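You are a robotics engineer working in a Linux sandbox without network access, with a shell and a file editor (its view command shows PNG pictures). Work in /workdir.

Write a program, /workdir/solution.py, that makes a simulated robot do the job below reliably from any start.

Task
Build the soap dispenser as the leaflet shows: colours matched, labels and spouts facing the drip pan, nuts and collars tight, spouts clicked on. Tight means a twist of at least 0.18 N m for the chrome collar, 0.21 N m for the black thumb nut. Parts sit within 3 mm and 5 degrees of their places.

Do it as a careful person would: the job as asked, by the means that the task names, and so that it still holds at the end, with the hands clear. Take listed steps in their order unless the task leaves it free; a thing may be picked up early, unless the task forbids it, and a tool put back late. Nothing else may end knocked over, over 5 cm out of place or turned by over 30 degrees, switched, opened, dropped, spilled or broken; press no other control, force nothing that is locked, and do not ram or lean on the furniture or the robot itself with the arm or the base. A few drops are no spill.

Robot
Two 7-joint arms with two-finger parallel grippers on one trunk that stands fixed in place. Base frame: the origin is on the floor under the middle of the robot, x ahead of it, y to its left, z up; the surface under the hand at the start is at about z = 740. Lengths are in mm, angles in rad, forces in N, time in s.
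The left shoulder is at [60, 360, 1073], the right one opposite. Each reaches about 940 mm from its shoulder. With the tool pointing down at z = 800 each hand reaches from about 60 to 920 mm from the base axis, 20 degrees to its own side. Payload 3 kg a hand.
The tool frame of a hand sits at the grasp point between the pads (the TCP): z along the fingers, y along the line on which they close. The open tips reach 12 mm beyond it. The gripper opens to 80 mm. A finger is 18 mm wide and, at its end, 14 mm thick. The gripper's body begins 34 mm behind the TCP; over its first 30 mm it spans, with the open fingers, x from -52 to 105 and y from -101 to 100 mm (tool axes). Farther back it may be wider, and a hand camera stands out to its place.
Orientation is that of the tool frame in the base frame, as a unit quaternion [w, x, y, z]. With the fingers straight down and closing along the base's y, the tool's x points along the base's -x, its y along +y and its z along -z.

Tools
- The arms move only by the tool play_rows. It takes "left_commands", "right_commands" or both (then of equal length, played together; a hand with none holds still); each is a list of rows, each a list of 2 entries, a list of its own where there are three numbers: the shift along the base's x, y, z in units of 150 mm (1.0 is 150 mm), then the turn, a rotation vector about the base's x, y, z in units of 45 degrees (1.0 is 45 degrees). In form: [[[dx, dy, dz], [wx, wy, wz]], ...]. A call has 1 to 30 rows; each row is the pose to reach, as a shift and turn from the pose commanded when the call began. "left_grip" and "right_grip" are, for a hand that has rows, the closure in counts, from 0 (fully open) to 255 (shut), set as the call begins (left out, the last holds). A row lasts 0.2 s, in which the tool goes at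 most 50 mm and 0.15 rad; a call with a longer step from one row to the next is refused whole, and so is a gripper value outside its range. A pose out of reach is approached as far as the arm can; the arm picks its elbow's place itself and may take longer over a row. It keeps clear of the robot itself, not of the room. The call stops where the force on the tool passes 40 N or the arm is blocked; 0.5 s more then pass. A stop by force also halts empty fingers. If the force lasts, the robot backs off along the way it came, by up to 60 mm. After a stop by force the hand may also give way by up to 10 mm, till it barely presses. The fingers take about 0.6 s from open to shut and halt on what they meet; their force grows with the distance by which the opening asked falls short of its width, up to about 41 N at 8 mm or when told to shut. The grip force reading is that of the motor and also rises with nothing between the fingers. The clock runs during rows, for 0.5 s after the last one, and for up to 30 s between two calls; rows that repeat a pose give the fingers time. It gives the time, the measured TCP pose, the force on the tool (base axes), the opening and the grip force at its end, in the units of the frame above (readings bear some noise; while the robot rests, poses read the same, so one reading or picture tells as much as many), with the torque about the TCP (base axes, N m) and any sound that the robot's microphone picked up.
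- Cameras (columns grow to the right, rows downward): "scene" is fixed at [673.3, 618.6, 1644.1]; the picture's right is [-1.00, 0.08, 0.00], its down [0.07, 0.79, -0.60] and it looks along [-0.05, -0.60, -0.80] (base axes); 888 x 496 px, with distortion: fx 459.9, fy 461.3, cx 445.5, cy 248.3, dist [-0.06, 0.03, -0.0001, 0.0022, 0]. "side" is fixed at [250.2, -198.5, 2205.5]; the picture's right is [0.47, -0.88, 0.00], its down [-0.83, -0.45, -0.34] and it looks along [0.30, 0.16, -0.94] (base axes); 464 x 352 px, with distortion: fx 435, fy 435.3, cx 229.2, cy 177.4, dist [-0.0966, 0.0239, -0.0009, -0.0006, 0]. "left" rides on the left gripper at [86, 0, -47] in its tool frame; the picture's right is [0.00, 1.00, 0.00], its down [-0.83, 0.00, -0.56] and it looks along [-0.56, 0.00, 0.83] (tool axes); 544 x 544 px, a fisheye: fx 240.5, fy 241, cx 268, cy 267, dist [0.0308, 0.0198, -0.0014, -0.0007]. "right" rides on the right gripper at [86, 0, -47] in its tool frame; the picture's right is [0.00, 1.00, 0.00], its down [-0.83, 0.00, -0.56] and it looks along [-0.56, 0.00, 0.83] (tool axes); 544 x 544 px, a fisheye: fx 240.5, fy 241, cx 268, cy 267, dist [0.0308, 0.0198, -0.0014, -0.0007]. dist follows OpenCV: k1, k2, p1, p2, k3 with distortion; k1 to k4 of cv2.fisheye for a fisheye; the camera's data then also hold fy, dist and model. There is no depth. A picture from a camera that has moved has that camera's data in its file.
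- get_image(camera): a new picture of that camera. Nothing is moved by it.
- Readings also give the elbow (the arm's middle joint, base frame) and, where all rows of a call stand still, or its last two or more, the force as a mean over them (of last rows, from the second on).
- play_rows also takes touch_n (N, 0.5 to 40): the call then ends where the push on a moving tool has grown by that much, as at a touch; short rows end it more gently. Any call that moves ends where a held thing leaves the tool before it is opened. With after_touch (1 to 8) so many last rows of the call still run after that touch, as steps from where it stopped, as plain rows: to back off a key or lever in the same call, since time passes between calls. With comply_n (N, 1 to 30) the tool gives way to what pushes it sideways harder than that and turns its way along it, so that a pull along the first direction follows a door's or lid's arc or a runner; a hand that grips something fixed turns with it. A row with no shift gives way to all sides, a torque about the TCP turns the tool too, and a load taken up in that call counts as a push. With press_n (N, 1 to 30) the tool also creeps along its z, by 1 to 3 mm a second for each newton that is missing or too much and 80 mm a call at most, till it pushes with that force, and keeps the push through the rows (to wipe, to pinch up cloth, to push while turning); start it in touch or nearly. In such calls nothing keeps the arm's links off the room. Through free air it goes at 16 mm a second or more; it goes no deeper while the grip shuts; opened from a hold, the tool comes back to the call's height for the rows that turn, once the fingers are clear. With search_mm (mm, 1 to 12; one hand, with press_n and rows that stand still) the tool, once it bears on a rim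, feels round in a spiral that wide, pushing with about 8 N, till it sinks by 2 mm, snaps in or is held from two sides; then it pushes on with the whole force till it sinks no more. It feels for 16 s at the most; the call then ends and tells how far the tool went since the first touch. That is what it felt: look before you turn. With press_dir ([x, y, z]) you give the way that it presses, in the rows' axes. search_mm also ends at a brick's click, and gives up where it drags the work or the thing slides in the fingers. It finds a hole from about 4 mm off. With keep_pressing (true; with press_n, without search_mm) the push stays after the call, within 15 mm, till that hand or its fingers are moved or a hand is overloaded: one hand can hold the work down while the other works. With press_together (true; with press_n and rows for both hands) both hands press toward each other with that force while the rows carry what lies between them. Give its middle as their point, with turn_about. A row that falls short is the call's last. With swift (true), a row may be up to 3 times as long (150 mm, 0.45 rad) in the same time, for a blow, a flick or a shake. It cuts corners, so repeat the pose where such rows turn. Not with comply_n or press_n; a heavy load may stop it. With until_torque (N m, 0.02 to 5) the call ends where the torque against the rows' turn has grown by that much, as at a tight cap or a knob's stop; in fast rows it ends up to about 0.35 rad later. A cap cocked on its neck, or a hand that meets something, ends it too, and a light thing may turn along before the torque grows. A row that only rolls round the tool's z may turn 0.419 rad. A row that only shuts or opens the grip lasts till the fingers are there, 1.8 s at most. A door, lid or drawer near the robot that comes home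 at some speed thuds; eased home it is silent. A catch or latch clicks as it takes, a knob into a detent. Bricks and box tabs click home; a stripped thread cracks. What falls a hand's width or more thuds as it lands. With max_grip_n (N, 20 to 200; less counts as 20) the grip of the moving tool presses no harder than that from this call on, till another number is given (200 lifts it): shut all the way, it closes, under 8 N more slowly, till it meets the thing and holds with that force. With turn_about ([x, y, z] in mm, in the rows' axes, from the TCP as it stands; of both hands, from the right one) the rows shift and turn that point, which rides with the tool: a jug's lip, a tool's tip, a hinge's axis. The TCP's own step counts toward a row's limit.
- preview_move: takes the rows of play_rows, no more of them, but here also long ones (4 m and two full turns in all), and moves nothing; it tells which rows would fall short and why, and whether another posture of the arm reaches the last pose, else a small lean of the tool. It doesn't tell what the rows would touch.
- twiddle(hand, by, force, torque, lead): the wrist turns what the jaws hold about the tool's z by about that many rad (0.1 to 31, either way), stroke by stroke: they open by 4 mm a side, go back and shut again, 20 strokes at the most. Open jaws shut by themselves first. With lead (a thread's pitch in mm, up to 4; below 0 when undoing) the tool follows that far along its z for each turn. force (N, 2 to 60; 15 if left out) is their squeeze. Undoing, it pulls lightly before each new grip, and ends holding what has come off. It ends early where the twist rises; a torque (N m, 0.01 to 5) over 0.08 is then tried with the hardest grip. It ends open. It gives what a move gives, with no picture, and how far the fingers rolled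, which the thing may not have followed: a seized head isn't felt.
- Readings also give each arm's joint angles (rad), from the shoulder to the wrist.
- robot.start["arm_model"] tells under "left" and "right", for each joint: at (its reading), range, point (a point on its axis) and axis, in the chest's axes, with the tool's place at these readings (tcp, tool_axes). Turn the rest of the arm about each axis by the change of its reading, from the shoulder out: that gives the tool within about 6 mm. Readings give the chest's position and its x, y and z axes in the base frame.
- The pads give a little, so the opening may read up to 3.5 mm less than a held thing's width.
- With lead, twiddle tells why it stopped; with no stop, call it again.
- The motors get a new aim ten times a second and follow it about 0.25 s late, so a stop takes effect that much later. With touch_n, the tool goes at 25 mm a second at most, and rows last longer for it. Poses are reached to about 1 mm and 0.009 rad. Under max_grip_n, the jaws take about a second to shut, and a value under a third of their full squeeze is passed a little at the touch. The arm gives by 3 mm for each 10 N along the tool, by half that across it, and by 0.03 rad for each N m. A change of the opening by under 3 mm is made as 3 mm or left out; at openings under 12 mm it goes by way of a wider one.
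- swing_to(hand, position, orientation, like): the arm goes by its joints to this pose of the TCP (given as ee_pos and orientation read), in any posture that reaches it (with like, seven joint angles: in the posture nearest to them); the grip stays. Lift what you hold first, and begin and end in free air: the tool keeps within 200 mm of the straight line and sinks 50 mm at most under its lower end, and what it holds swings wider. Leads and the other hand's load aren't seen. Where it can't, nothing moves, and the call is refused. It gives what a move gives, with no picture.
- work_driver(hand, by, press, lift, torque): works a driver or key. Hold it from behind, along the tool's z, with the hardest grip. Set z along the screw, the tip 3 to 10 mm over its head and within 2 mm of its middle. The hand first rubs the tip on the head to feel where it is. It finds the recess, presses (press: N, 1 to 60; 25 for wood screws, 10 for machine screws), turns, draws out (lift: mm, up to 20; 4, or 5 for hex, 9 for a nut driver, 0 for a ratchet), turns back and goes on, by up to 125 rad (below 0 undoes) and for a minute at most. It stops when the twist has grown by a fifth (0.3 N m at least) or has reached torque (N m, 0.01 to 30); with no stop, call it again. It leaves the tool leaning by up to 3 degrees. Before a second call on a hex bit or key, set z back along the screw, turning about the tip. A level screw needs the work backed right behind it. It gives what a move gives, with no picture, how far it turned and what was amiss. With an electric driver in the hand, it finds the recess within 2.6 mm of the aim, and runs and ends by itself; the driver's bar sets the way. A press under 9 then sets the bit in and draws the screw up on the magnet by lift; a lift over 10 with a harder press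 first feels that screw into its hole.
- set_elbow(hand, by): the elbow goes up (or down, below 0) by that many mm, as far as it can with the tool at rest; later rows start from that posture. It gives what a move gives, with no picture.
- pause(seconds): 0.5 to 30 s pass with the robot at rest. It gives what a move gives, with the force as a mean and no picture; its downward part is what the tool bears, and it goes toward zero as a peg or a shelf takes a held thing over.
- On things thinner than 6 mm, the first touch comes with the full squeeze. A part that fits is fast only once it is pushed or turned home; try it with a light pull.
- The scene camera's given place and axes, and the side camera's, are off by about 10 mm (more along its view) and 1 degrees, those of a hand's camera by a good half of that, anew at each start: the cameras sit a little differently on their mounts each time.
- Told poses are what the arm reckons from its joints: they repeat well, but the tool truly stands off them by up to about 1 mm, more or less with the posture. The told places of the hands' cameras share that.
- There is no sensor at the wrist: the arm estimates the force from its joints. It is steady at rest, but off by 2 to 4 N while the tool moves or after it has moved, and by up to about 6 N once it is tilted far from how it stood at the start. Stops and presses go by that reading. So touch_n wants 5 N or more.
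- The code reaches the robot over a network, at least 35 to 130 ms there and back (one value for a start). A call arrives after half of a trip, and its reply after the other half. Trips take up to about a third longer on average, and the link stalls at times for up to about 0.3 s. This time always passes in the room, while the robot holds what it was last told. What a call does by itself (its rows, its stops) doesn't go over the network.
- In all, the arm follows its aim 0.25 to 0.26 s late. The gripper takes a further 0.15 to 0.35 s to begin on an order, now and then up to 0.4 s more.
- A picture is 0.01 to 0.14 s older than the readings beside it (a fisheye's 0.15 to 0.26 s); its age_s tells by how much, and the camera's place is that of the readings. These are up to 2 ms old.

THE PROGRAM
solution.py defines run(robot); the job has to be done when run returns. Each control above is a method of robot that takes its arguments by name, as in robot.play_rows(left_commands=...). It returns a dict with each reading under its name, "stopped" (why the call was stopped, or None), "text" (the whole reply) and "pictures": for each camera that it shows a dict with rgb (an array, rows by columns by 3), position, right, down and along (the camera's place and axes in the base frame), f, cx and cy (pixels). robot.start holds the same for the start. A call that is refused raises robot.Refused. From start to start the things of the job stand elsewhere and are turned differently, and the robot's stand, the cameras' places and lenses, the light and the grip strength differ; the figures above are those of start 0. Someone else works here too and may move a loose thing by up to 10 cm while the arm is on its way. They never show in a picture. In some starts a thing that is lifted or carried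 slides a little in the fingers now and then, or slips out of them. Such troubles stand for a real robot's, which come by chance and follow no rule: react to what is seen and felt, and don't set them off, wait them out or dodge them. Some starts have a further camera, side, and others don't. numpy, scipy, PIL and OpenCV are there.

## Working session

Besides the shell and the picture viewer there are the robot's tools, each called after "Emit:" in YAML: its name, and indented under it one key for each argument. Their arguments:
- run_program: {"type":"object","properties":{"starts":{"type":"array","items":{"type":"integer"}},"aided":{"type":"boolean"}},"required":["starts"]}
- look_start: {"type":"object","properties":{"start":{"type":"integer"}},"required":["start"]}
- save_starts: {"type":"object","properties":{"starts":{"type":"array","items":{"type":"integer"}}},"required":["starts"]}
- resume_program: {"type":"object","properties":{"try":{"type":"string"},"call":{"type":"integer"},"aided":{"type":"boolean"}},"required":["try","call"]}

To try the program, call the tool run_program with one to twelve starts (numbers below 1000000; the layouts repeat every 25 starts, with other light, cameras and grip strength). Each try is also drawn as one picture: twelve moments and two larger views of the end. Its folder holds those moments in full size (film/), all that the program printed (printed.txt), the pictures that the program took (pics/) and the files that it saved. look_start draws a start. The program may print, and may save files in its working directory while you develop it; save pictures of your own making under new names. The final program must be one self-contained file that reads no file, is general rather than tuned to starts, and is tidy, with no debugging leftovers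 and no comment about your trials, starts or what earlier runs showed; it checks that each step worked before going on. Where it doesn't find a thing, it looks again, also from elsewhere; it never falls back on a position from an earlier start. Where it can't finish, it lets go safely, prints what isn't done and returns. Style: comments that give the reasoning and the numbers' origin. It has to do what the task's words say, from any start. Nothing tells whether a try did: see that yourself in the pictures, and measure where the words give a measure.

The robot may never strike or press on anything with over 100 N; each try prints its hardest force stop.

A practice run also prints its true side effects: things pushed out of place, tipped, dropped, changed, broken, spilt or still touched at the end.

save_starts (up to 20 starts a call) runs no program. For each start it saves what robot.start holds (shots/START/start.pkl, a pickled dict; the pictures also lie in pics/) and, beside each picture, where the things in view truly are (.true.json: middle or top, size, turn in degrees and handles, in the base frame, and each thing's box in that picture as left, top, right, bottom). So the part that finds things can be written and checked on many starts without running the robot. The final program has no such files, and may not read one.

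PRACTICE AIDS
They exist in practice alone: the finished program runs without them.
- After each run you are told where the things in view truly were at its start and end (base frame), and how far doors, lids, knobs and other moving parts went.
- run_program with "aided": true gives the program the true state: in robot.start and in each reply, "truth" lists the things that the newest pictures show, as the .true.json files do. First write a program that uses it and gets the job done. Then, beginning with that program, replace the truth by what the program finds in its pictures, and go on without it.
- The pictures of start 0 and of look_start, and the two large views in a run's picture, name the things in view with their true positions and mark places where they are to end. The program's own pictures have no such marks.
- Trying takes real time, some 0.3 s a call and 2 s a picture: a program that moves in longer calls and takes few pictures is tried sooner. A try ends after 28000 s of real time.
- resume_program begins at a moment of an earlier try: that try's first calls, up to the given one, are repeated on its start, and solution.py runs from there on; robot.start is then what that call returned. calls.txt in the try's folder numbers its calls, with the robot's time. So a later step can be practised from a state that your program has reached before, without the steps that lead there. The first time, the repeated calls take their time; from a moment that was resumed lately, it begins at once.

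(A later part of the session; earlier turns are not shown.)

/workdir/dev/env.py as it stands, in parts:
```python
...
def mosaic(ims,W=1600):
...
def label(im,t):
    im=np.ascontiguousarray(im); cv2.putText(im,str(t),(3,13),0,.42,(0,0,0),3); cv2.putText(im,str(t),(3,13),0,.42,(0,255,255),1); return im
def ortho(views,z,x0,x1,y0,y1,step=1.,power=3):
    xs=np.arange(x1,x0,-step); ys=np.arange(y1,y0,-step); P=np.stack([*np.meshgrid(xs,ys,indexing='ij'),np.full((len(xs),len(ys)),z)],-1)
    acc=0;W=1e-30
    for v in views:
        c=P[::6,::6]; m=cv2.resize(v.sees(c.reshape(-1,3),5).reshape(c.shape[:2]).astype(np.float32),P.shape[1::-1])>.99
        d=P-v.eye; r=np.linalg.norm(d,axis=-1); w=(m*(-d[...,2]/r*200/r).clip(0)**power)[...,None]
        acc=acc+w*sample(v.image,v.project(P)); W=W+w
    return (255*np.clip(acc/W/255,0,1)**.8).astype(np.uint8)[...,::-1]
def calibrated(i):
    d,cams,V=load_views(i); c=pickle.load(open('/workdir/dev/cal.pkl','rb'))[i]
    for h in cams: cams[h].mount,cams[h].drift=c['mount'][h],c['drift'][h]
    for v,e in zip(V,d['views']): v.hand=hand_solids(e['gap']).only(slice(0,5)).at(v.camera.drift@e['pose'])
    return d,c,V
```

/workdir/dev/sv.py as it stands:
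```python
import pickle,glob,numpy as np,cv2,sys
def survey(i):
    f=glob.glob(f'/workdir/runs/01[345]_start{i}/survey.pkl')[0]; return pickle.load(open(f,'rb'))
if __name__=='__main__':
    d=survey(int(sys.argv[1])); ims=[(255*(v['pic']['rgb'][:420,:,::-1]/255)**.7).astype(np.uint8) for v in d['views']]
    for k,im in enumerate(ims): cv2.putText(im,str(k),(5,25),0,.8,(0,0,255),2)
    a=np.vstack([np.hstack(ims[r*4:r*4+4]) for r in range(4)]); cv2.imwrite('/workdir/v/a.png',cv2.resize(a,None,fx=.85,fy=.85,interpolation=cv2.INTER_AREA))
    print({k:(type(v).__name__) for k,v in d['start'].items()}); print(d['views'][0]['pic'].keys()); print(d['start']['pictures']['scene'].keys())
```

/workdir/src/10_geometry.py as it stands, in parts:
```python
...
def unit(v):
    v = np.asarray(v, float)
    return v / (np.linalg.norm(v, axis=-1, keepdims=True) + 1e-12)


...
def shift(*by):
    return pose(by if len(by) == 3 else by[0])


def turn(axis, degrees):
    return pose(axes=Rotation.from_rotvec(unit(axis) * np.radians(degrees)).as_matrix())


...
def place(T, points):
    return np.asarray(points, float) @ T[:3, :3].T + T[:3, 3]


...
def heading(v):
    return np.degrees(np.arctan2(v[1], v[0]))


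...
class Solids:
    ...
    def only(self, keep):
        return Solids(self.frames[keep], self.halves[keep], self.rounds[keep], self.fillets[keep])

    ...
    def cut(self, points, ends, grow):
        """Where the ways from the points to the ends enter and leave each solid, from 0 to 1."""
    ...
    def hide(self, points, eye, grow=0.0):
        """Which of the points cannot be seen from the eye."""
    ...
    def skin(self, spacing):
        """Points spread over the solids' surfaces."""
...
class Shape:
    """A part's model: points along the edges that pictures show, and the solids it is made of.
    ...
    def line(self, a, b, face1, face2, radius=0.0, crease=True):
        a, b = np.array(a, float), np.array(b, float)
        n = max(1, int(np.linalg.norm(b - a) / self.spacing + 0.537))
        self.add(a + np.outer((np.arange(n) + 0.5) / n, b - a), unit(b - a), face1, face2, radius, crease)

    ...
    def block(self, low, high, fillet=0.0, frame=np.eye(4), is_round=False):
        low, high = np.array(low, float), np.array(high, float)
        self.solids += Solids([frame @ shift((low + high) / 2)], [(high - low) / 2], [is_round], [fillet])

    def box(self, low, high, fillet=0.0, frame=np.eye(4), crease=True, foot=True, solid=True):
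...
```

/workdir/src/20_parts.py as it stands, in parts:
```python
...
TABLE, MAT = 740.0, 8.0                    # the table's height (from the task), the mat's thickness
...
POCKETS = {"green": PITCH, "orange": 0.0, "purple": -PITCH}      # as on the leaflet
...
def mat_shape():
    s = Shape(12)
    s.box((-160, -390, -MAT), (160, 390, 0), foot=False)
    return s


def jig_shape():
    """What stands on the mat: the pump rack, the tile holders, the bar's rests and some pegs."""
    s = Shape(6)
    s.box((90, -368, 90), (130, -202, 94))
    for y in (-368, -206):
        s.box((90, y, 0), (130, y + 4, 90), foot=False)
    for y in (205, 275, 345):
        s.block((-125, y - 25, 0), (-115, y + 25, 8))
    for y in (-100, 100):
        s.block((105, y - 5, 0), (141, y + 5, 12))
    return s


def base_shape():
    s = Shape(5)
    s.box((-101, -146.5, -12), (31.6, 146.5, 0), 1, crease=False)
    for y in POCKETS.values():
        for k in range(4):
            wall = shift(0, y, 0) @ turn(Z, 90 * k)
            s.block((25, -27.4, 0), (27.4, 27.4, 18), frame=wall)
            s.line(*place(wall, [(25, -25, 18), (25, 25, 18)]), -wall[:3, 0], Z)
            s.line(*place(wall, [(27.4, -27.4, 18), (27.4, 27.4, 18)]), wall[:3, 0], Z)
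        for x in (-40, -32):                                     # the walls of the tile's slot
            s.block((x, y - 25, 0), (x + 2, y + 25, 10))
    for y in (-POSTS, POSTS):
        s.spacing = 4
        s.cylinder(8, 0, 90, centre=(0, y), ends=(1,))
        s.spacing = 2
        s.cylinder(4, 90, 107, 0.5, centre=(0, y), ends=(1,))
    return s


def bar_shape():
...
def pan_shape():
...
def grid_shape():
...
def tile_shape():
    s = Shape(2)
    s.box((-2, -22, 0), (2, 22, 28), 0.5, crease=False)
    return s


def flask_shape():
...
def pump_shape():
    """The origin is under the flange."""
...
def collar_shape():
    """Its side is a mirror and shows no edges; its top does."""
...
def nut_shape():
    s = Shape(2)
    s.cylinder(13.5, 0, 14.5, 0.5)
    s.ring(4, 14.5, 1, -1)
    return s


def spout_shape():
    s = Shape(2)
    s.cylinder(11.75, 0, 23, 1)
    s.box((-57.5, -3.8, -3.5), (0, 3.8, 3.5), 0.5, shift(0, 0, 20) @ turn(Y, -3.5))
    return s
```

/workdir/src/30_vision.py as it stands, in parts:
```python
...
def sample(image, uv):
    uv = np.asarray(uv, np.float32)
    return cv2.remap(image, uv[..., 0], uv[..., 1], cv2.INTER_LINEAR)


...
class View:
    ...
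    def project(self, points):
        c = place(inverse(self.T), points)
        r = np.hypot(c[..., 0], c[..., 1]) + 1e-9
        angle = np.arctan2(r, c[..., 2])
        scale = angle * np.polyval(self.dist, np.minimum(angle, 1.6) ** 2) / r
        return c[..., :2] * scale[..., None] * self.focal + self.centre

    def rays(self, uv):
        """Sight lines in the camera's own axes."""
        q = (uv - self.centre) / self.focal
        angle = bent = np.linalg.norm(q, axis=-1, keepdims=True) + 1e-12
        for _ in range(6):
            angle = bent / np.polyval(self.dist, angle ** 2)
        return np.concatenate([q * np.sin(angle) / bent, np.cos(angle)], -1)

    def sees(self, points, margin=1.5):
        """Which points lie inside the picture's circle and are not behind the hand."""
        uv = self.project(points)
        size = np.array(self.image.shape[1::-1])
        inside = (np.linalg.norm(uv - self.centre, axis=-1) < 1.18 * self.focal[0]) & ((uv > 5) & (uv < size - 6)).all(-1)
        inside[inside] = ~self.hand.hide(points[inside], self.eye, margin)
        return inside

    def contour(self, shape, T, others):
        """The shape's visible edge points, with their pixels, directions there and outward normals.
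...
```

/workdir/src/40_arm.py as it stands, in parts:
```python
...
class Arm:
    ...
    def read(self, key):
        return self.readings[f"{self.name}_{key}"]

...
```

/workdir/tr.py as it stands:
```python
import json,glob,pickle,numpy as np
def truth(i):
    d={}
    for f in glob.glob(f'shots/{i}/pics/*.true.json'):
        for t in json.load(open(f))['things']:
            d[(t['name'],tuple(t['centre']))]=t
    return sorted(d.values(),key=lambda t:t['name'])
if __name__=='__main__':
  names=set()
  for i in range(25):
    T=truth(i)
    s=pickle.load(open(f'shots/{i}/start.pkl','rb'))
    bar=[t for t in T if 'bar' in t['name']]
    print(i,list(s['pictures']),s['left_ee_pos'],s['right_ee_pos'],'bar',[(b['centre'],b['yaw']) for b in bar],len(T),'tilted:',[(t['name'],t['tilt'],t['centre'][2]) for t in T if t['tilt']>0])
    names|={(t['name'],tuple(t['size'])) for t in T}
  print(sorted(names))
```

View /workdir/v/a.png

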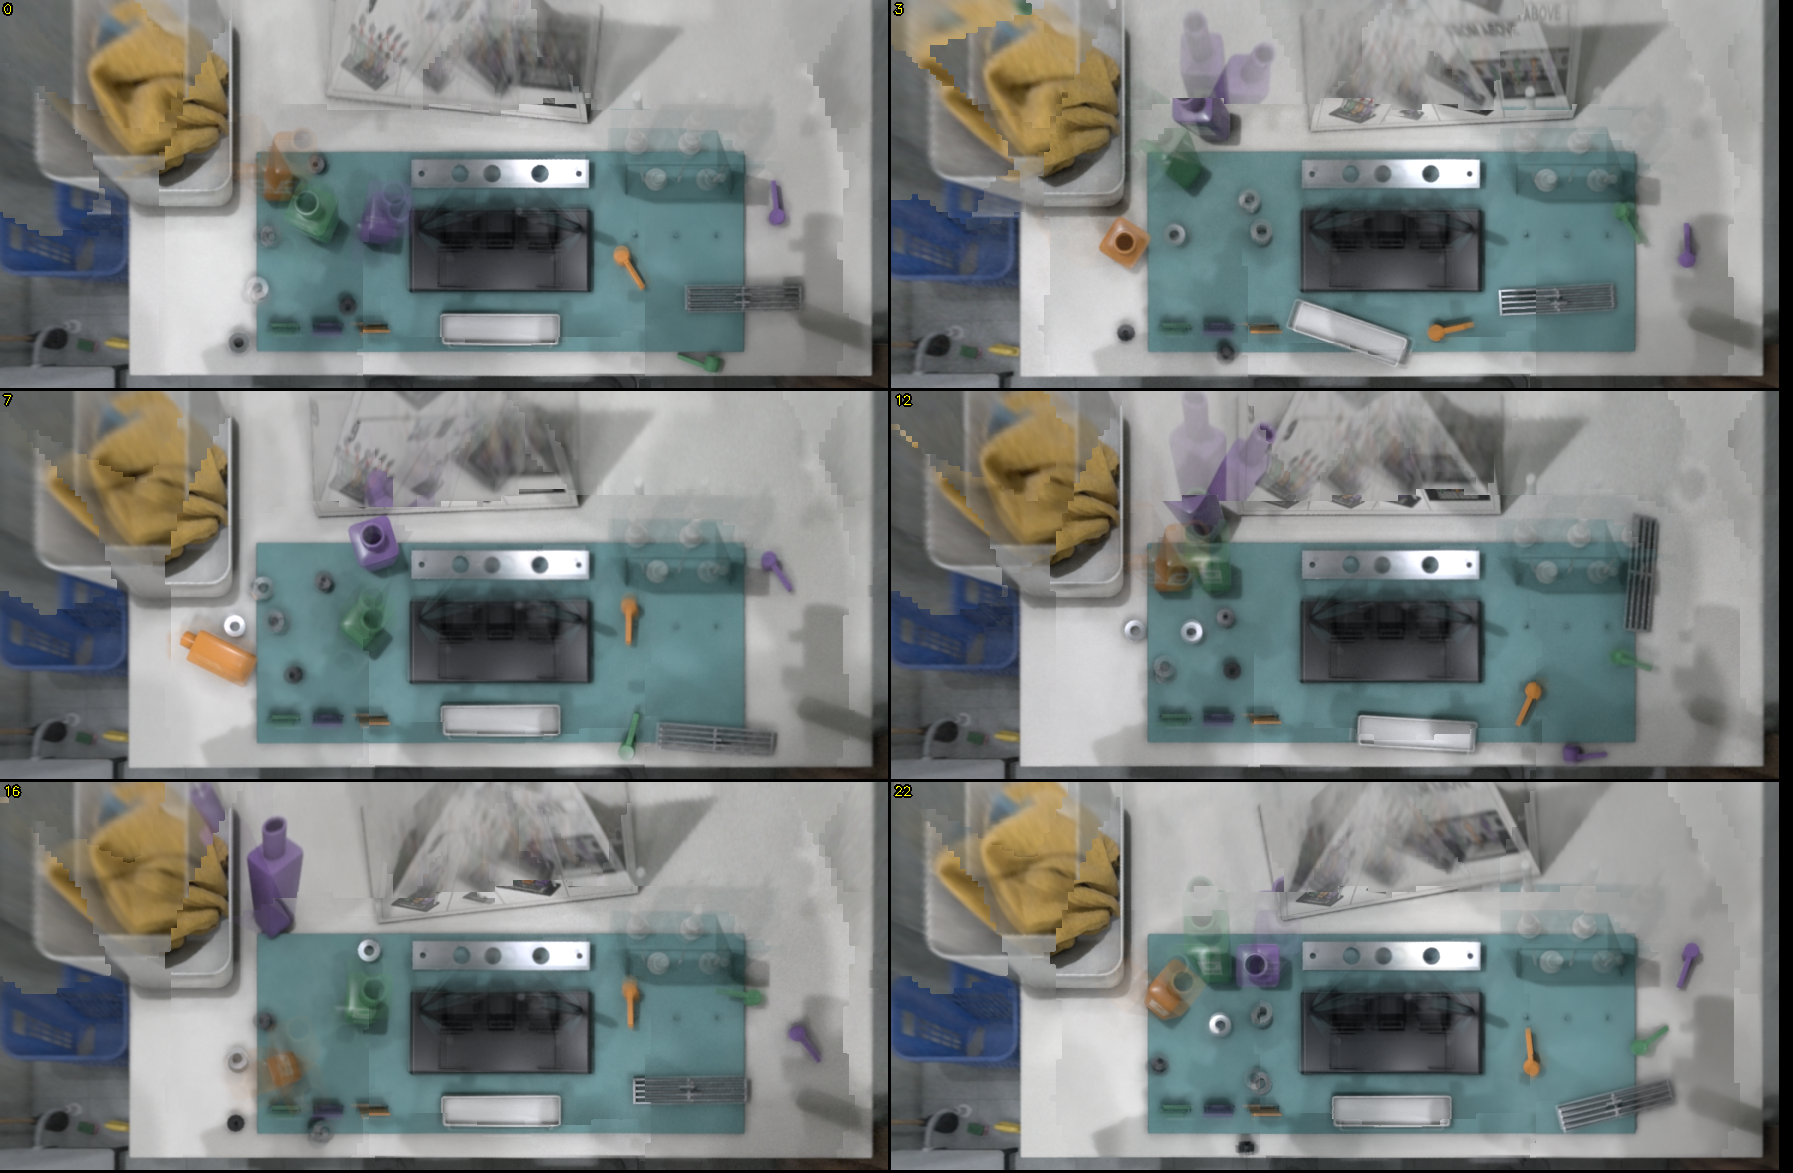

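```bash
cd /workdir && cat > dev/l1.py <<'E'
exec(open('/workdir/dev/env.py').read())
sift=cv2.SIFT_create(contrastThreshold=.02); bf=cv2.BFMatcher()
def cloud(V):
    F=[sift.detectAndCompute(np.clip(v.image.mean(-1),0,255).astype(np.uint8)[:410],None) for v in V]; out=[]
    for a,b in itertools.combinations(range(len(V)),2):
        if not 40<np.linalg.norm(V[a].eye-V[b].eye)<330: continue
        m=[x for x,y in bf.knnMatch(F[a][1],F[b][1],2) if x.distance<.8*y.distance]
        if not m: continue
        ra=V[a].rays(np.array([F[a][0][x.queryIdx].pt for x in m]))@V[a].T[:3,:3].T; rb=V[b].rays(np.array([F[b][0][x.trainIdx].pt for x in m]))@V[b].T[:3,:3].T
        n=np.cross(ra,rb); nn=(n*n).sum(1); d=V[b].eye-V[a].eye; ta=(np.cross(d,rb)*n).sum(1)/nn; tb=(np.cross(d,ra)*n).sum(1)/nn
        P=V[a].eye+ra*ta[:,None]; Q=V[b].eye+rb*tb[:,None]; ok=(np.linalg.norm(P-Q,axis=1)<1.5)&(ta>130)&(tb>130)&(nn>.02); out.append((P+Q)[ok]/2)
    return np.concatenate(out)
ims=[]; rng=np.random.default_rng(0)
for i in range(0,25,2):
    d,c,V=calibrated(i); y0=c['y0']; P=cloud(V)-[0,y0,0]; L=P[(P[:,0]>930)&(P[:,2]>750)&(abs(P[:,1])<330)&(P[:,0]<1250)]
    best=0
    for _ in range(400):
        a,b,e=L[rng.choice(len(L),3,replace=False)]; n=unit(np.cross(b-a,e-a)); k=abs((L-a)@n)<2.5
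        if k.sum()>np.sum(best): best=k
    L=L[best]; m=L.mean(0); n=np.linalg.svd(L-m)[2][2]; n*=np.sign(n[2]); yaw=heading(-n); slope=np.degrees(np.arccos(n[2])); x0=m[0]+(n[1]*m[1]+n[2]*(m[2]-740))/n[0]
    print(i,len(L),'yaw %.1f slope %.1f x0 %.0f'%(yaw,slope,x0),'zmax',L[:,2].max().round())
    if i in(0,16):
        F=shift(x0,y0,740)@turn(Z,yaw)@turn(Y,-slope); A,B=np.meshgrid(np.arange(380,-40,-1.),np.arange(350,-350,-1.),indexing='ij'); G=place(F,np.stack([A,B,0*A],-1))
        ims.append(np.clip(np.median([sample(V[k].image,V[k].project(G)) for k in(1,9,5)],0),0,255).astype(np.uint8))
d,c,V=calibrated(3); y0=c['y0']
for z in(815,830,845): ims.append(label(ortho([V[k] for k in(2,3,4,6,7)],z,780,1100,y0+380,y0+760,1,power=0),z))
for z in(748,756,764): ims.append(label(ortho([V[k] for k in(8,10,11,12,14,15)],z,750,810,y0-380,y0-190,.4,power=0),z))
for z in(748,754,758): ims.append(label(ortho([V[k] for k in(0,2,3,4,6,7)],z,605,650,y0+170,y0+380,.42,power=0),z))
cv2.imwrite('v/a.png',mosaic(ims,1520))
E
python dev/l1.py
```

```text
0 956 yaw -6.0 slope 59.5 x0 965 zmax 962.0
2 838 yaw -9.1 slope 60.2 x0 945 zmax 963.0
4 727 yaw -2.0 slope 60.0 x0 959 zmax 975.0
6 538 yaw -8.6 slope 58.7 x0 948 zmax 947.0
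8 932 yaw -4.2 slope 59.8 x0 956 zmax 946.0
10 638 yaw -10.1 slope 60.1 x0 940 zmax 944.0
12 756 yaw 0.1 slope 59.8 x0 950 zmax 947.0
14 717 yaw 0.9 slope 60.3 x0 963 zmax 947.0
16 687 yaw 6.5 slope 59.7 x0 946 zmax 964.0
18 621 yaw 8.6 slope 60.3 x0 975 zmax 968.0
20 735 yaw 4.1 slope 59.6 x0 941 zmax 957.0
22 773 yaw 11.0 slope 59.8 x0 959 zmax 946.0
24 857 yaw -0.1 slope 59.6 x0 947 zmax 957.0
```

View /workdir/v/a.png

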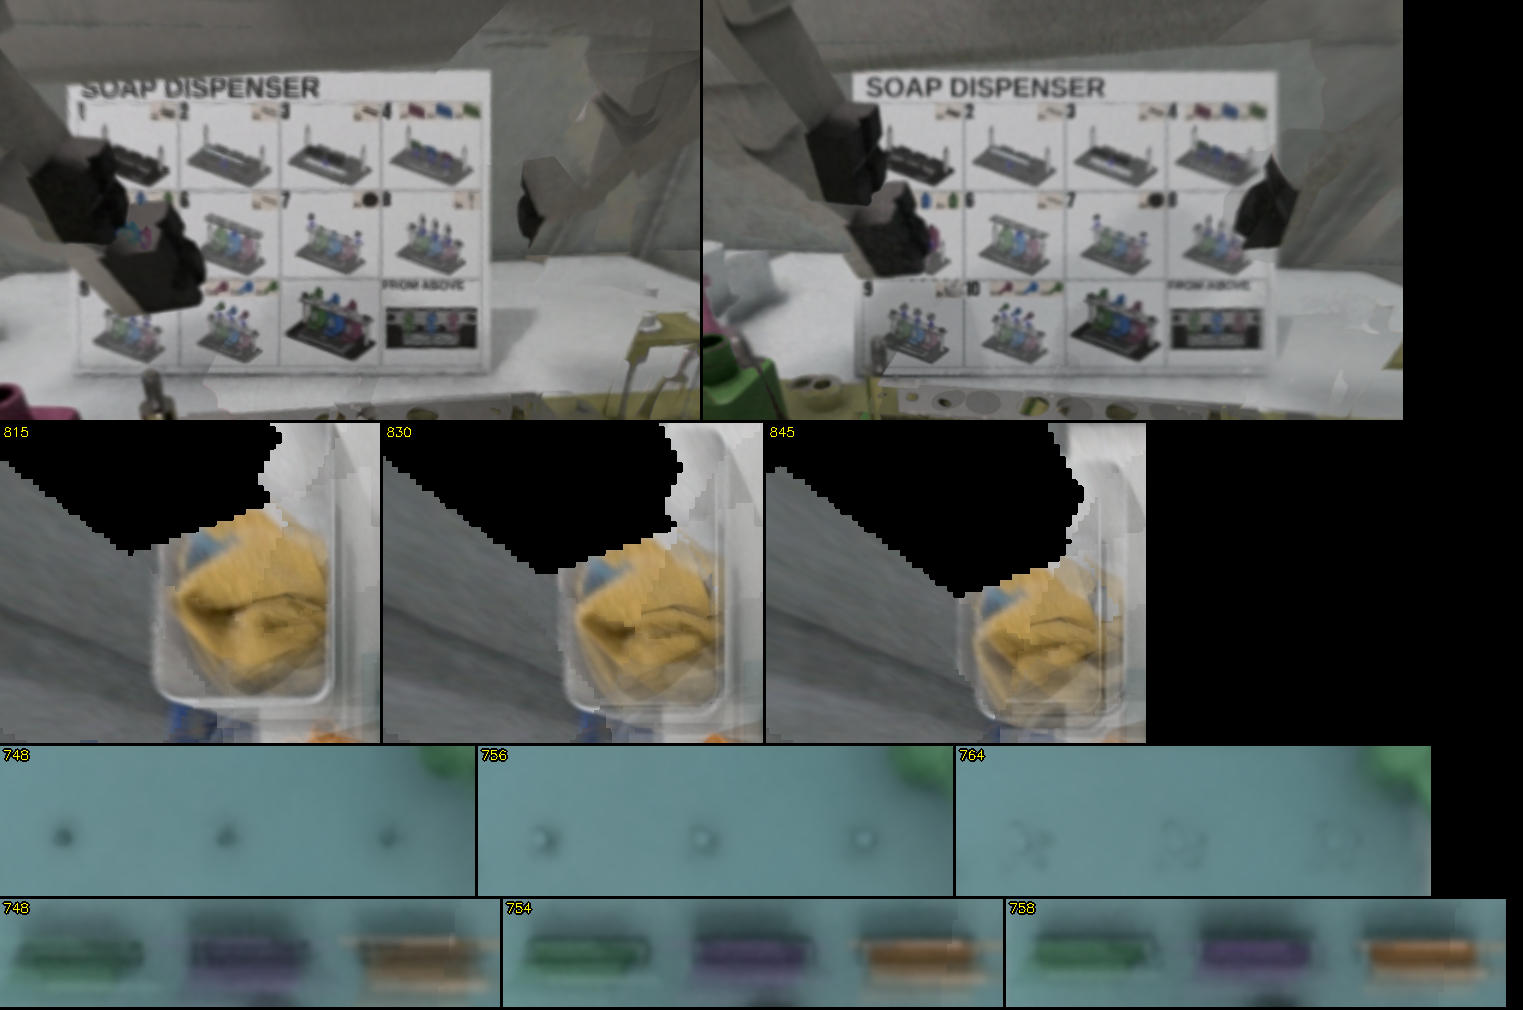

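```bash
cd /workdir && python - <<'E'
s=open('src/20_parts.py').read()
old=s[s.index("def jig_shape():"):s.index("def base_shape():")]
new='''def bench_shape():
    """In the mat's frame: the table, the mat, and what is fixed on and beside it."""
    s = Shape()
    s.block((-194, -594, -60), (420, 594, -MAT))
    s.block((-160, -390, -MAT), (160, 390, 0))
    s.block((90, -368, 90), (130, -202, 94))                     # the pump rack
    for y in (-368, -206):
        s.block((90, y, 0), (130, y + 4, 90))
    for y in (205, 275, 345):                                    # tile holders
        s.block((-125, y - 25, 0), (-115, y + 25, 9))
    for y in (-100, 100):                                        # the bar's rests
        s.block((105, y - 5, 0), (141, y + 5, 12))
    for y in (-215, -280, -345):                                 # pegs
        s.block((22, y - 3, 0), (28, y + 3, 9), is_round=True)
    s.block((72, 426, -MAT), (360, 610, 70))                     # the tub of cloths
    s.block((95, 440, 70), (330, 595, 85))
    return s


def leaflet_shape():
    """An A3 sheet on a stand that slopes by 60 degrees; its outline and the rules between its panels."""
    s, slope = Shape(12), turn(Y, -60)
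    s.box((0, -210, -3), (304, 210, 0), frame=slope, crease=False)
    s.block((-4, -210, 0), (0, 210, 8))
    for up in (8, 96, 184, 272):
        s.line(*place(slope, [(up, -200, 0), (up, 200, 0)]), slope[:3, 2], slope[:3, 2])
    for y in (-200, -100, 0, 100, 200):
        s.line(*place(slope, [(8, y, 0), (272, y, 0)]), slope[:3, 2], slope[:3, 2])
    return s


'''
s=s.replace(old,new)
s+='''

class Kind:
    """What is known of a kind of part.

    fold: in how many turns about z it is the same part (0: in any turn); looks: the same for its
    outline alone. lying: the turns that bring it to rest in other ways than upright.
    """

    def __init__(self, name, shape, fold=1, looks=None, tone=None, lying=()):
        self.name, self.shape, self.fold, self.tone = name, shape, fold, tone
        self.looks = fold if looks is None else looks
        self.skin = shape.solids.skin(3 if np.ptp(shape.edges[:, :3]) < 350 else 40)
        self.middle = (self.skin.min(0) + self.skin.max(0)) / 2
        self.radius = np.linalg.norm(self.skin - self.middle, axis=1).max()
        self.rests = [shift(0, 0, -place(R, self.skin)[:, 2].min()) @ R for R in (np.eye(4), *lying)]


KINDS = {kind.name: kind for kind in (
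    Kind("mat", mat_shape(), 2, tone="teal") if False else Kind("leaflet", leaflet_shape()),
    Kind("base", base_shape()),
    Kind("pan", pan_shape(), 2, lying=[turn(Y, 180)]),
    Kind("grid", grid_shape(), 2),
    Kind("tile", tile_shape(), 1, 2, lying=[turn(Y, 90)]),
    Kind("flask", flask_shape(), 1, 4, lying=[turn(X, 90)]),
    Kind("bar", bar_shape(), 2),
    Kind("nut", nut_shape(), 0, tone="black", lying=[turn(X, 90)]),
    Kind("pump", pump_shape(), 0, lying=[turn(X, 84)]),
    Kind("collar", collar_shape(), 0, lying=[turn(X, 90)]),
    # On its side a spout rests on its cylinder and the tip of its arm; upside down, on its top.
    Kind("spout", spout_shape(), lying=[turn(Y, -8) @ turn(X, 90), turn(Y, -8) @ turn(X, -90), turn(X, 180)]))}
'''
s=s.replace('''Kind("mat", mat_shape(), 2, tone="teal") if False else ''','')
open('src/20_parts.py','w').write(s)
E
cat > src/32_search.py <<'E'


class Relief:
    """The height of the topmost solid over each square millimetre of the table."""

    LOW, SIZE = np.array([380, -900]), np.array([800, 1700])

    def __init__(self, solids, under=None):
        self.z = np.zeros(self.SIZE, np.float32) if under is None else under.z.copy()
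        for k, (frame, half) in enumerate(zip(solids.frames, solids.halves)):
            span = np.abs(frame[:2, :3]) @ half + 1
            x, y = (np.arange(*np.clip([int(c - s - low), int(c + s - low) + 2], 0, size))
                    for c, s, low, size in zip(frame[:2, 3], span, self.LOW, self.SIZE))
            if len(x) and len(y):
                cells = self.z[x[0]:x[-1] + 1, y[0]:y[-1] + 1]
                tops = np.stack(np.meshgrid(x + self.LOW[0], y + self.LOW[1], [2000.0], indexing="ij"), -1).reshape(-1, 3)
                enter, leave = solids.only([k]).cut(tops, tops - 2000 * Z, 0)
                np.maximum(cells, np.where(enter < leave, 2000 * (1 - enter), 0).reshape(cells.shape), out=cells)
        self.widened = {0: self.z}

    def at(self, points, margin=0):
        """The greatest height within the margin of each point."""
        if margin not in self.widened:
            self.widened[margin] = cv2.dilate(self.z, cv2.getStructuringElement(cv2.MORPH_ELLIPSE, (2 * margin + 1,) * 2))
        x, y = (np.clip(points[..., k] - self.LOW[k] + 0.5, 0, self.SIZE[k] - 1).astype(np.int32) for k in (0, 1))
        return self.widened[margin][x, y]


class Layers:
    """The views laid onto surfaces at given heights over the ground, to find things by their top view.

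    An edge that truly lies at such a height falls on the same cells in all views, and others don't.
    A cell holds the edge's strength and its doubled direction as a complex number.
    """

    STEP = 2.0

    def __init__(self, views, low, high, ground):
        self.views, self.low, self.levels = views, np.array(low, float), {}
        self.cells = np.stack(np.meshgrid(*(np.arange(a, b, self.STEP) for a, b in zip(low, high)), [0.0], indexing="ij"), -1)[:, :, 0]
        self.cells[..., 2] = ground(self.cells)
        z = self.cells[..., 2].astype(np.float32)
        self.even = cv2.morphologyEx(z, cv2.MORPH_GRADIENT, np.ones((3, 3))) < 3

    def level(self, height, tone):
        if height not in self.levels:
            size = self.cells.shape[:2]
            edges, tones, total = np.zeros(size, np.complex64), np.zeros((len(TONES), *size), np.float32), np.zeros(size, np.float32)
            for view in self.views:
                first, last = (np.clip((view.eye[:2] + d - self.low) / self.STEP, 0, size).astype(int) for d in (-330, 330))
                if (last - first).min() < 8:
                    continue
                window = np.s_[first[0]:last[0], first[1]:last[1]]
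                points = self.cells[window] + height * Z
                few = points[2::4, 2::4]
                distance = np.linalg.norm(view.eye - few, axis=-1)
                weight = view.sees(few.reshape(-1, 3), 4).reshape(distance.shape) * (200 * np.maximum(view.eye[2] - few[..., 2], 0) / distance ** 2) ** 2
                weight = cv2.resize(weight.astype(np.float32), points.shape[1::-1])
                uv = view.project(points).astype(np.float32)
                image = sample(view.image, uv)
                gx, gy = cv2.Sobel(image, -1, 0, 1, scale=0.25), cv2.Sobel(image, -1, 1, 0, scale=0.25)
                xx, yy, xy = (cv2.transform(a * b, np.ones((1, 3))) for a, b in ((gx, gx), (gy, gy), (gx, gy)))
                edges[window] += weight * (xx - yy + 2j * xy) / (xx + yy + (8 * view.grain) ** 2)
                for k, name in enumerate(TONES):
                    tones[k][window] += weight * sample(view.tones[name], uv)
                total[window] += weight
            total += 0.1
            self.levels[height] = edges * self.even / total, (tones / total).astype(np.uint8)
        edges, tones = self.levels[height]
        if tone:
            edges = edges * cv2.dilate(tones[TONES.index(tone)], np.ones((5, 5))) / np.float32(255)
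        return [cv2.GaussianBlur(np.ascontiguousarray(c), (0, 0), 0.6) for c in (edges.real, edges.imag)]

    def find(self, shape, rest, yaws, tone, count):
        """The best places for a shape that rests so, as (score, pose), best first."""
        eye = np.array([3.0, 2.0, 1e4])
        points, tangent, *_ = shape.contour(rest, eye)
        keep = (np.abs(tangent[:, 2]) < 0.5) & ~shape.solids.at(rest).hide(points, eye)
        every = max(1, keep.sum() // 50)
        points, tangent = points[keep][::every], tangent[keep][::every]
        middle = (points.min(0) + points.max(0)) / 2 * [1, 1, 0]
        # Heights are put in steps of 4 mm, and only the three commonest are used.
        heights = 4 * np.round(points[:, 2] / 4)
        values, counts = np.unique(heights, return_counts=True)
        values = values[np.argsort(-counts)[:3]]
        heights = values[np.abs(heights[:, None] - values).argmin(1)]
        pad = int(np.linalg.norm((points - middle)[:, :2], axis=1).max() / self.STEP) + 2
        maps = {h: [np.pad(c, pad) for c in self.level(h, tone)] for h in values}
        n, m = self.even.shape
        best, best_yaw = np.zeros((n, m), np.float32), np.zeros((n, m), np.float32)
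        for yaw in yaws:
            score = np.zeros((n, m), np.float32)
            cells = np.round(place(turn(Z, yaw), points - middle)[:, :2] / self.STEP).astype(int) + pad
            for (i, j), angle, h in zip(cells, 2 * (np.arctan2(tangent[:, 1], tangent[:, 0]) + np.radians(yaw)), heights):
                for layer, factor in zip(maps[h], (-np.cos(angle), -np.sin(angle))):
                    cv2.scaleAdd(layer[i:i + n, j:j + m], factor / len(cells), score, score)
            best_yaw[score > best] = yaw
            np.maximum(best, score, out=best)
        peaks = np.argwhere((best == cv2.dilate(best, np.ones((9, 9)))) & (best > 0.04))
        peaks = peaks[np.argsort(-best[tuple(peaks.T)])[:count]]
        floor = ndimage.median_filter(self.cells[..., 2], 3)
        return [(float(best[i, j]), shift(*self.cells[i, j, :2], floor[i, j]) @ turn(Z, best_yaw[i, j]) @ shift(-middle) @ rest)
                for i, j in peaks]
E
cat > dev/s1.py <<'E'
exec(open('/workdir/dev/env.py').read())
i=int(sys.argv[1]); d,c,V=calibrated(i); y0=c['y0']; t0=time.time()
bench=bench_shape().solids.at(c['mat']); R=Relief(bench+KINDS['base'].shape.solids.at(c['base'])+KINDS['bar'].shape.solids.at(c['bar'])); print('relief',time.time()-t0)
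L=Layers(V,(550,y0-560),(1010,y0+560),lambda p:np.maximum(R.at(p),740))
for name,tones in (('flask',POCKETS),('spout',POCKETS),('pan',[None]),('grid',[None]),('nut',['black']),('collar',[None])):
    k=KINDS[name]
    for tone in tones:
        for r,rest in enumerate(k.rests):
            t0=time.time(); span=(360/k.looks if k.looks else 1) if r==0 else 360; yaws=np.arange(0,span,min(200/k.radius,12))
            f=L.find(k.shape,rest,yaws,tone,4); print(name,tone,r,'%.1fs'%(time.time()-t0),[(round(s,2),*place(T,k.middle)[:2].round().astype(int).tolist()) for s,T in f])
from tr import truth
print([(t['name'],t['centre']) for t in truth(i) if 'pump' not in t['name'] and 'tile' not in t['name']])
E
OMP_NUM_THREADS=1 python dev/s1.py 7
```

```text
relief 0.25699639320373535
flask green 0 0.4s [(0.54, 768, 214), (0.09, 784, 200), (0.07, 798, 252), (0.06, 750, 230)]
flask green 1 0.8s [(0.12, 794, 194), (0.09, 774, 210), (0.08, 762, 218), (0.07, 792, 232)]
flask orange 0 0.1s [(0.11, 818, 428), (0.08, 862, 438), (0.08, 840, 438), (0.08, 718, 350)]
flask orange 1 0.3s [(0.55, 732, 440), (0.43, 722, 422), (0.21, 688, 460), (0.2, 764, 402)]
flask purple 0 0.1s [(0.46, 890, 188), (0.11, 872, 214), (0.08, 846, 174), (0.08, 896, 160)]
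flask purple 1 0.3s [(0.12, 896, 186), (0.11, 924, 190), (0.08, 918, 164), (0.08, 920, 202)]
spout green 0 0.4s [(0.36, 604, -220), (0.27, 626, -226), (0.16, 624, 324), (0.16, 632, 348)]
spout green 1 0.5s [(0.26, 600, -226), (0.26, 616, -216), (0.26, 630, 324), (0.22, 616, 346)]
spout green 2 0.1s [(0.28, 616, -230), (0.26, 630, 344), (0.26, 604, -212), (0.24, 616, 326)]
spout green 3 0.2s [(0.34, 604, -220), (0.22, 622, 326), (0.21, 622, 344), (0.13, 582, -216)]
spout orange 0 0.2s [(0.59, 776, -218), (0.31, 758, -218), (0.27, 748, 436), (0.24, 740, 412)]
spout orange 1 0.1s [(0.36, 780, -214), (0.33, 760, -222), (0.3, 630, 184), (0.3, 744, 442)]
spout orange 2 0.1s [(0.4, 780, -220), (0.34, 760, -208), (0.33, 732, 414), (0.31, 758, 436)]
spout orange 3 0.2s [(0.52, 776, -216), (0.27, 622, 202), (0.26, 624, 184), (0.25, 802, -242)]
spout purple 0 0.2s [(0.3, 856, -452), (0.21, 838, -464), (0.19, 624, 254), (0.18, 624, 276)]
spout purple 1 0.2s [(0.27, 630, 254), (0.24, 616, 276), (0.22, 856, -452), (0.18, 856, -474)]
spout purple 2 0.1s [(0.28, 630, 276), (0.26, 616, 256), (0.21, 864, -460), (0.19, 846, -460)]
spout purple 3 0.2s [(0.25, 858, -454), (0.23, 622, 256), (0.22, 622, 274), (0.17, 850, -468)]
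pan None 0 0.4s [(0.74, 624, -10), (0.46, 596, -358), (0.42, 578, -8), (0.39, 578, 28)]
pan None 1 0.4s [(0.82, 622, -10), (0.45, 576, -10), (0.44, 934, -40), (0.43, 598, -358)]
grid None 0 0.3s [(0.39, 624, -14), (0.38, 594, -354), (0.3, 594, -16), (0.3, 648, 0)]
nut black 0 0.0s [(0.56, 698, 316), (0.3, 840, 270), (0.16, 776, 346), (0.14, 772, 416)]
nut black 1 0.2s [(0.36, 698, 316), (0.21, 592, -378), (0.2, 840, 272), (0.19, 868, 420)]
collar None 0 0.0s [(0.71, 774, 416), (0.61, 780, 344), (0.49, 700, 316), (0.46, 830, 372)]
collar None 1 0.2s [(0.78, 615, 21), (0.76, 589, -313), (0.76, 591, -291), (0.75, 758, -231)]
[('chrome collar', [779.0, 344.0, 757.0]), ('chrome collar', [774.0, 414.0, 749.0]), ('green flask', [768.0, 214.0, 803.0]), ('green spout', [606.0, -221.0, 759.0]), ('orange flask', [732.0, 440.0, 764.0]), ('orange spout', [776.0, -218.0, 759.0]), ('purple flask', [889.0, 188.0, 803.0]), ('steel grid', [594.0, -354.0, 758.0]), ('steel locking bar', [871.0, -10.0, 762.0]), ('white drip pan', [623.0, -10.0, 755.0])]
```

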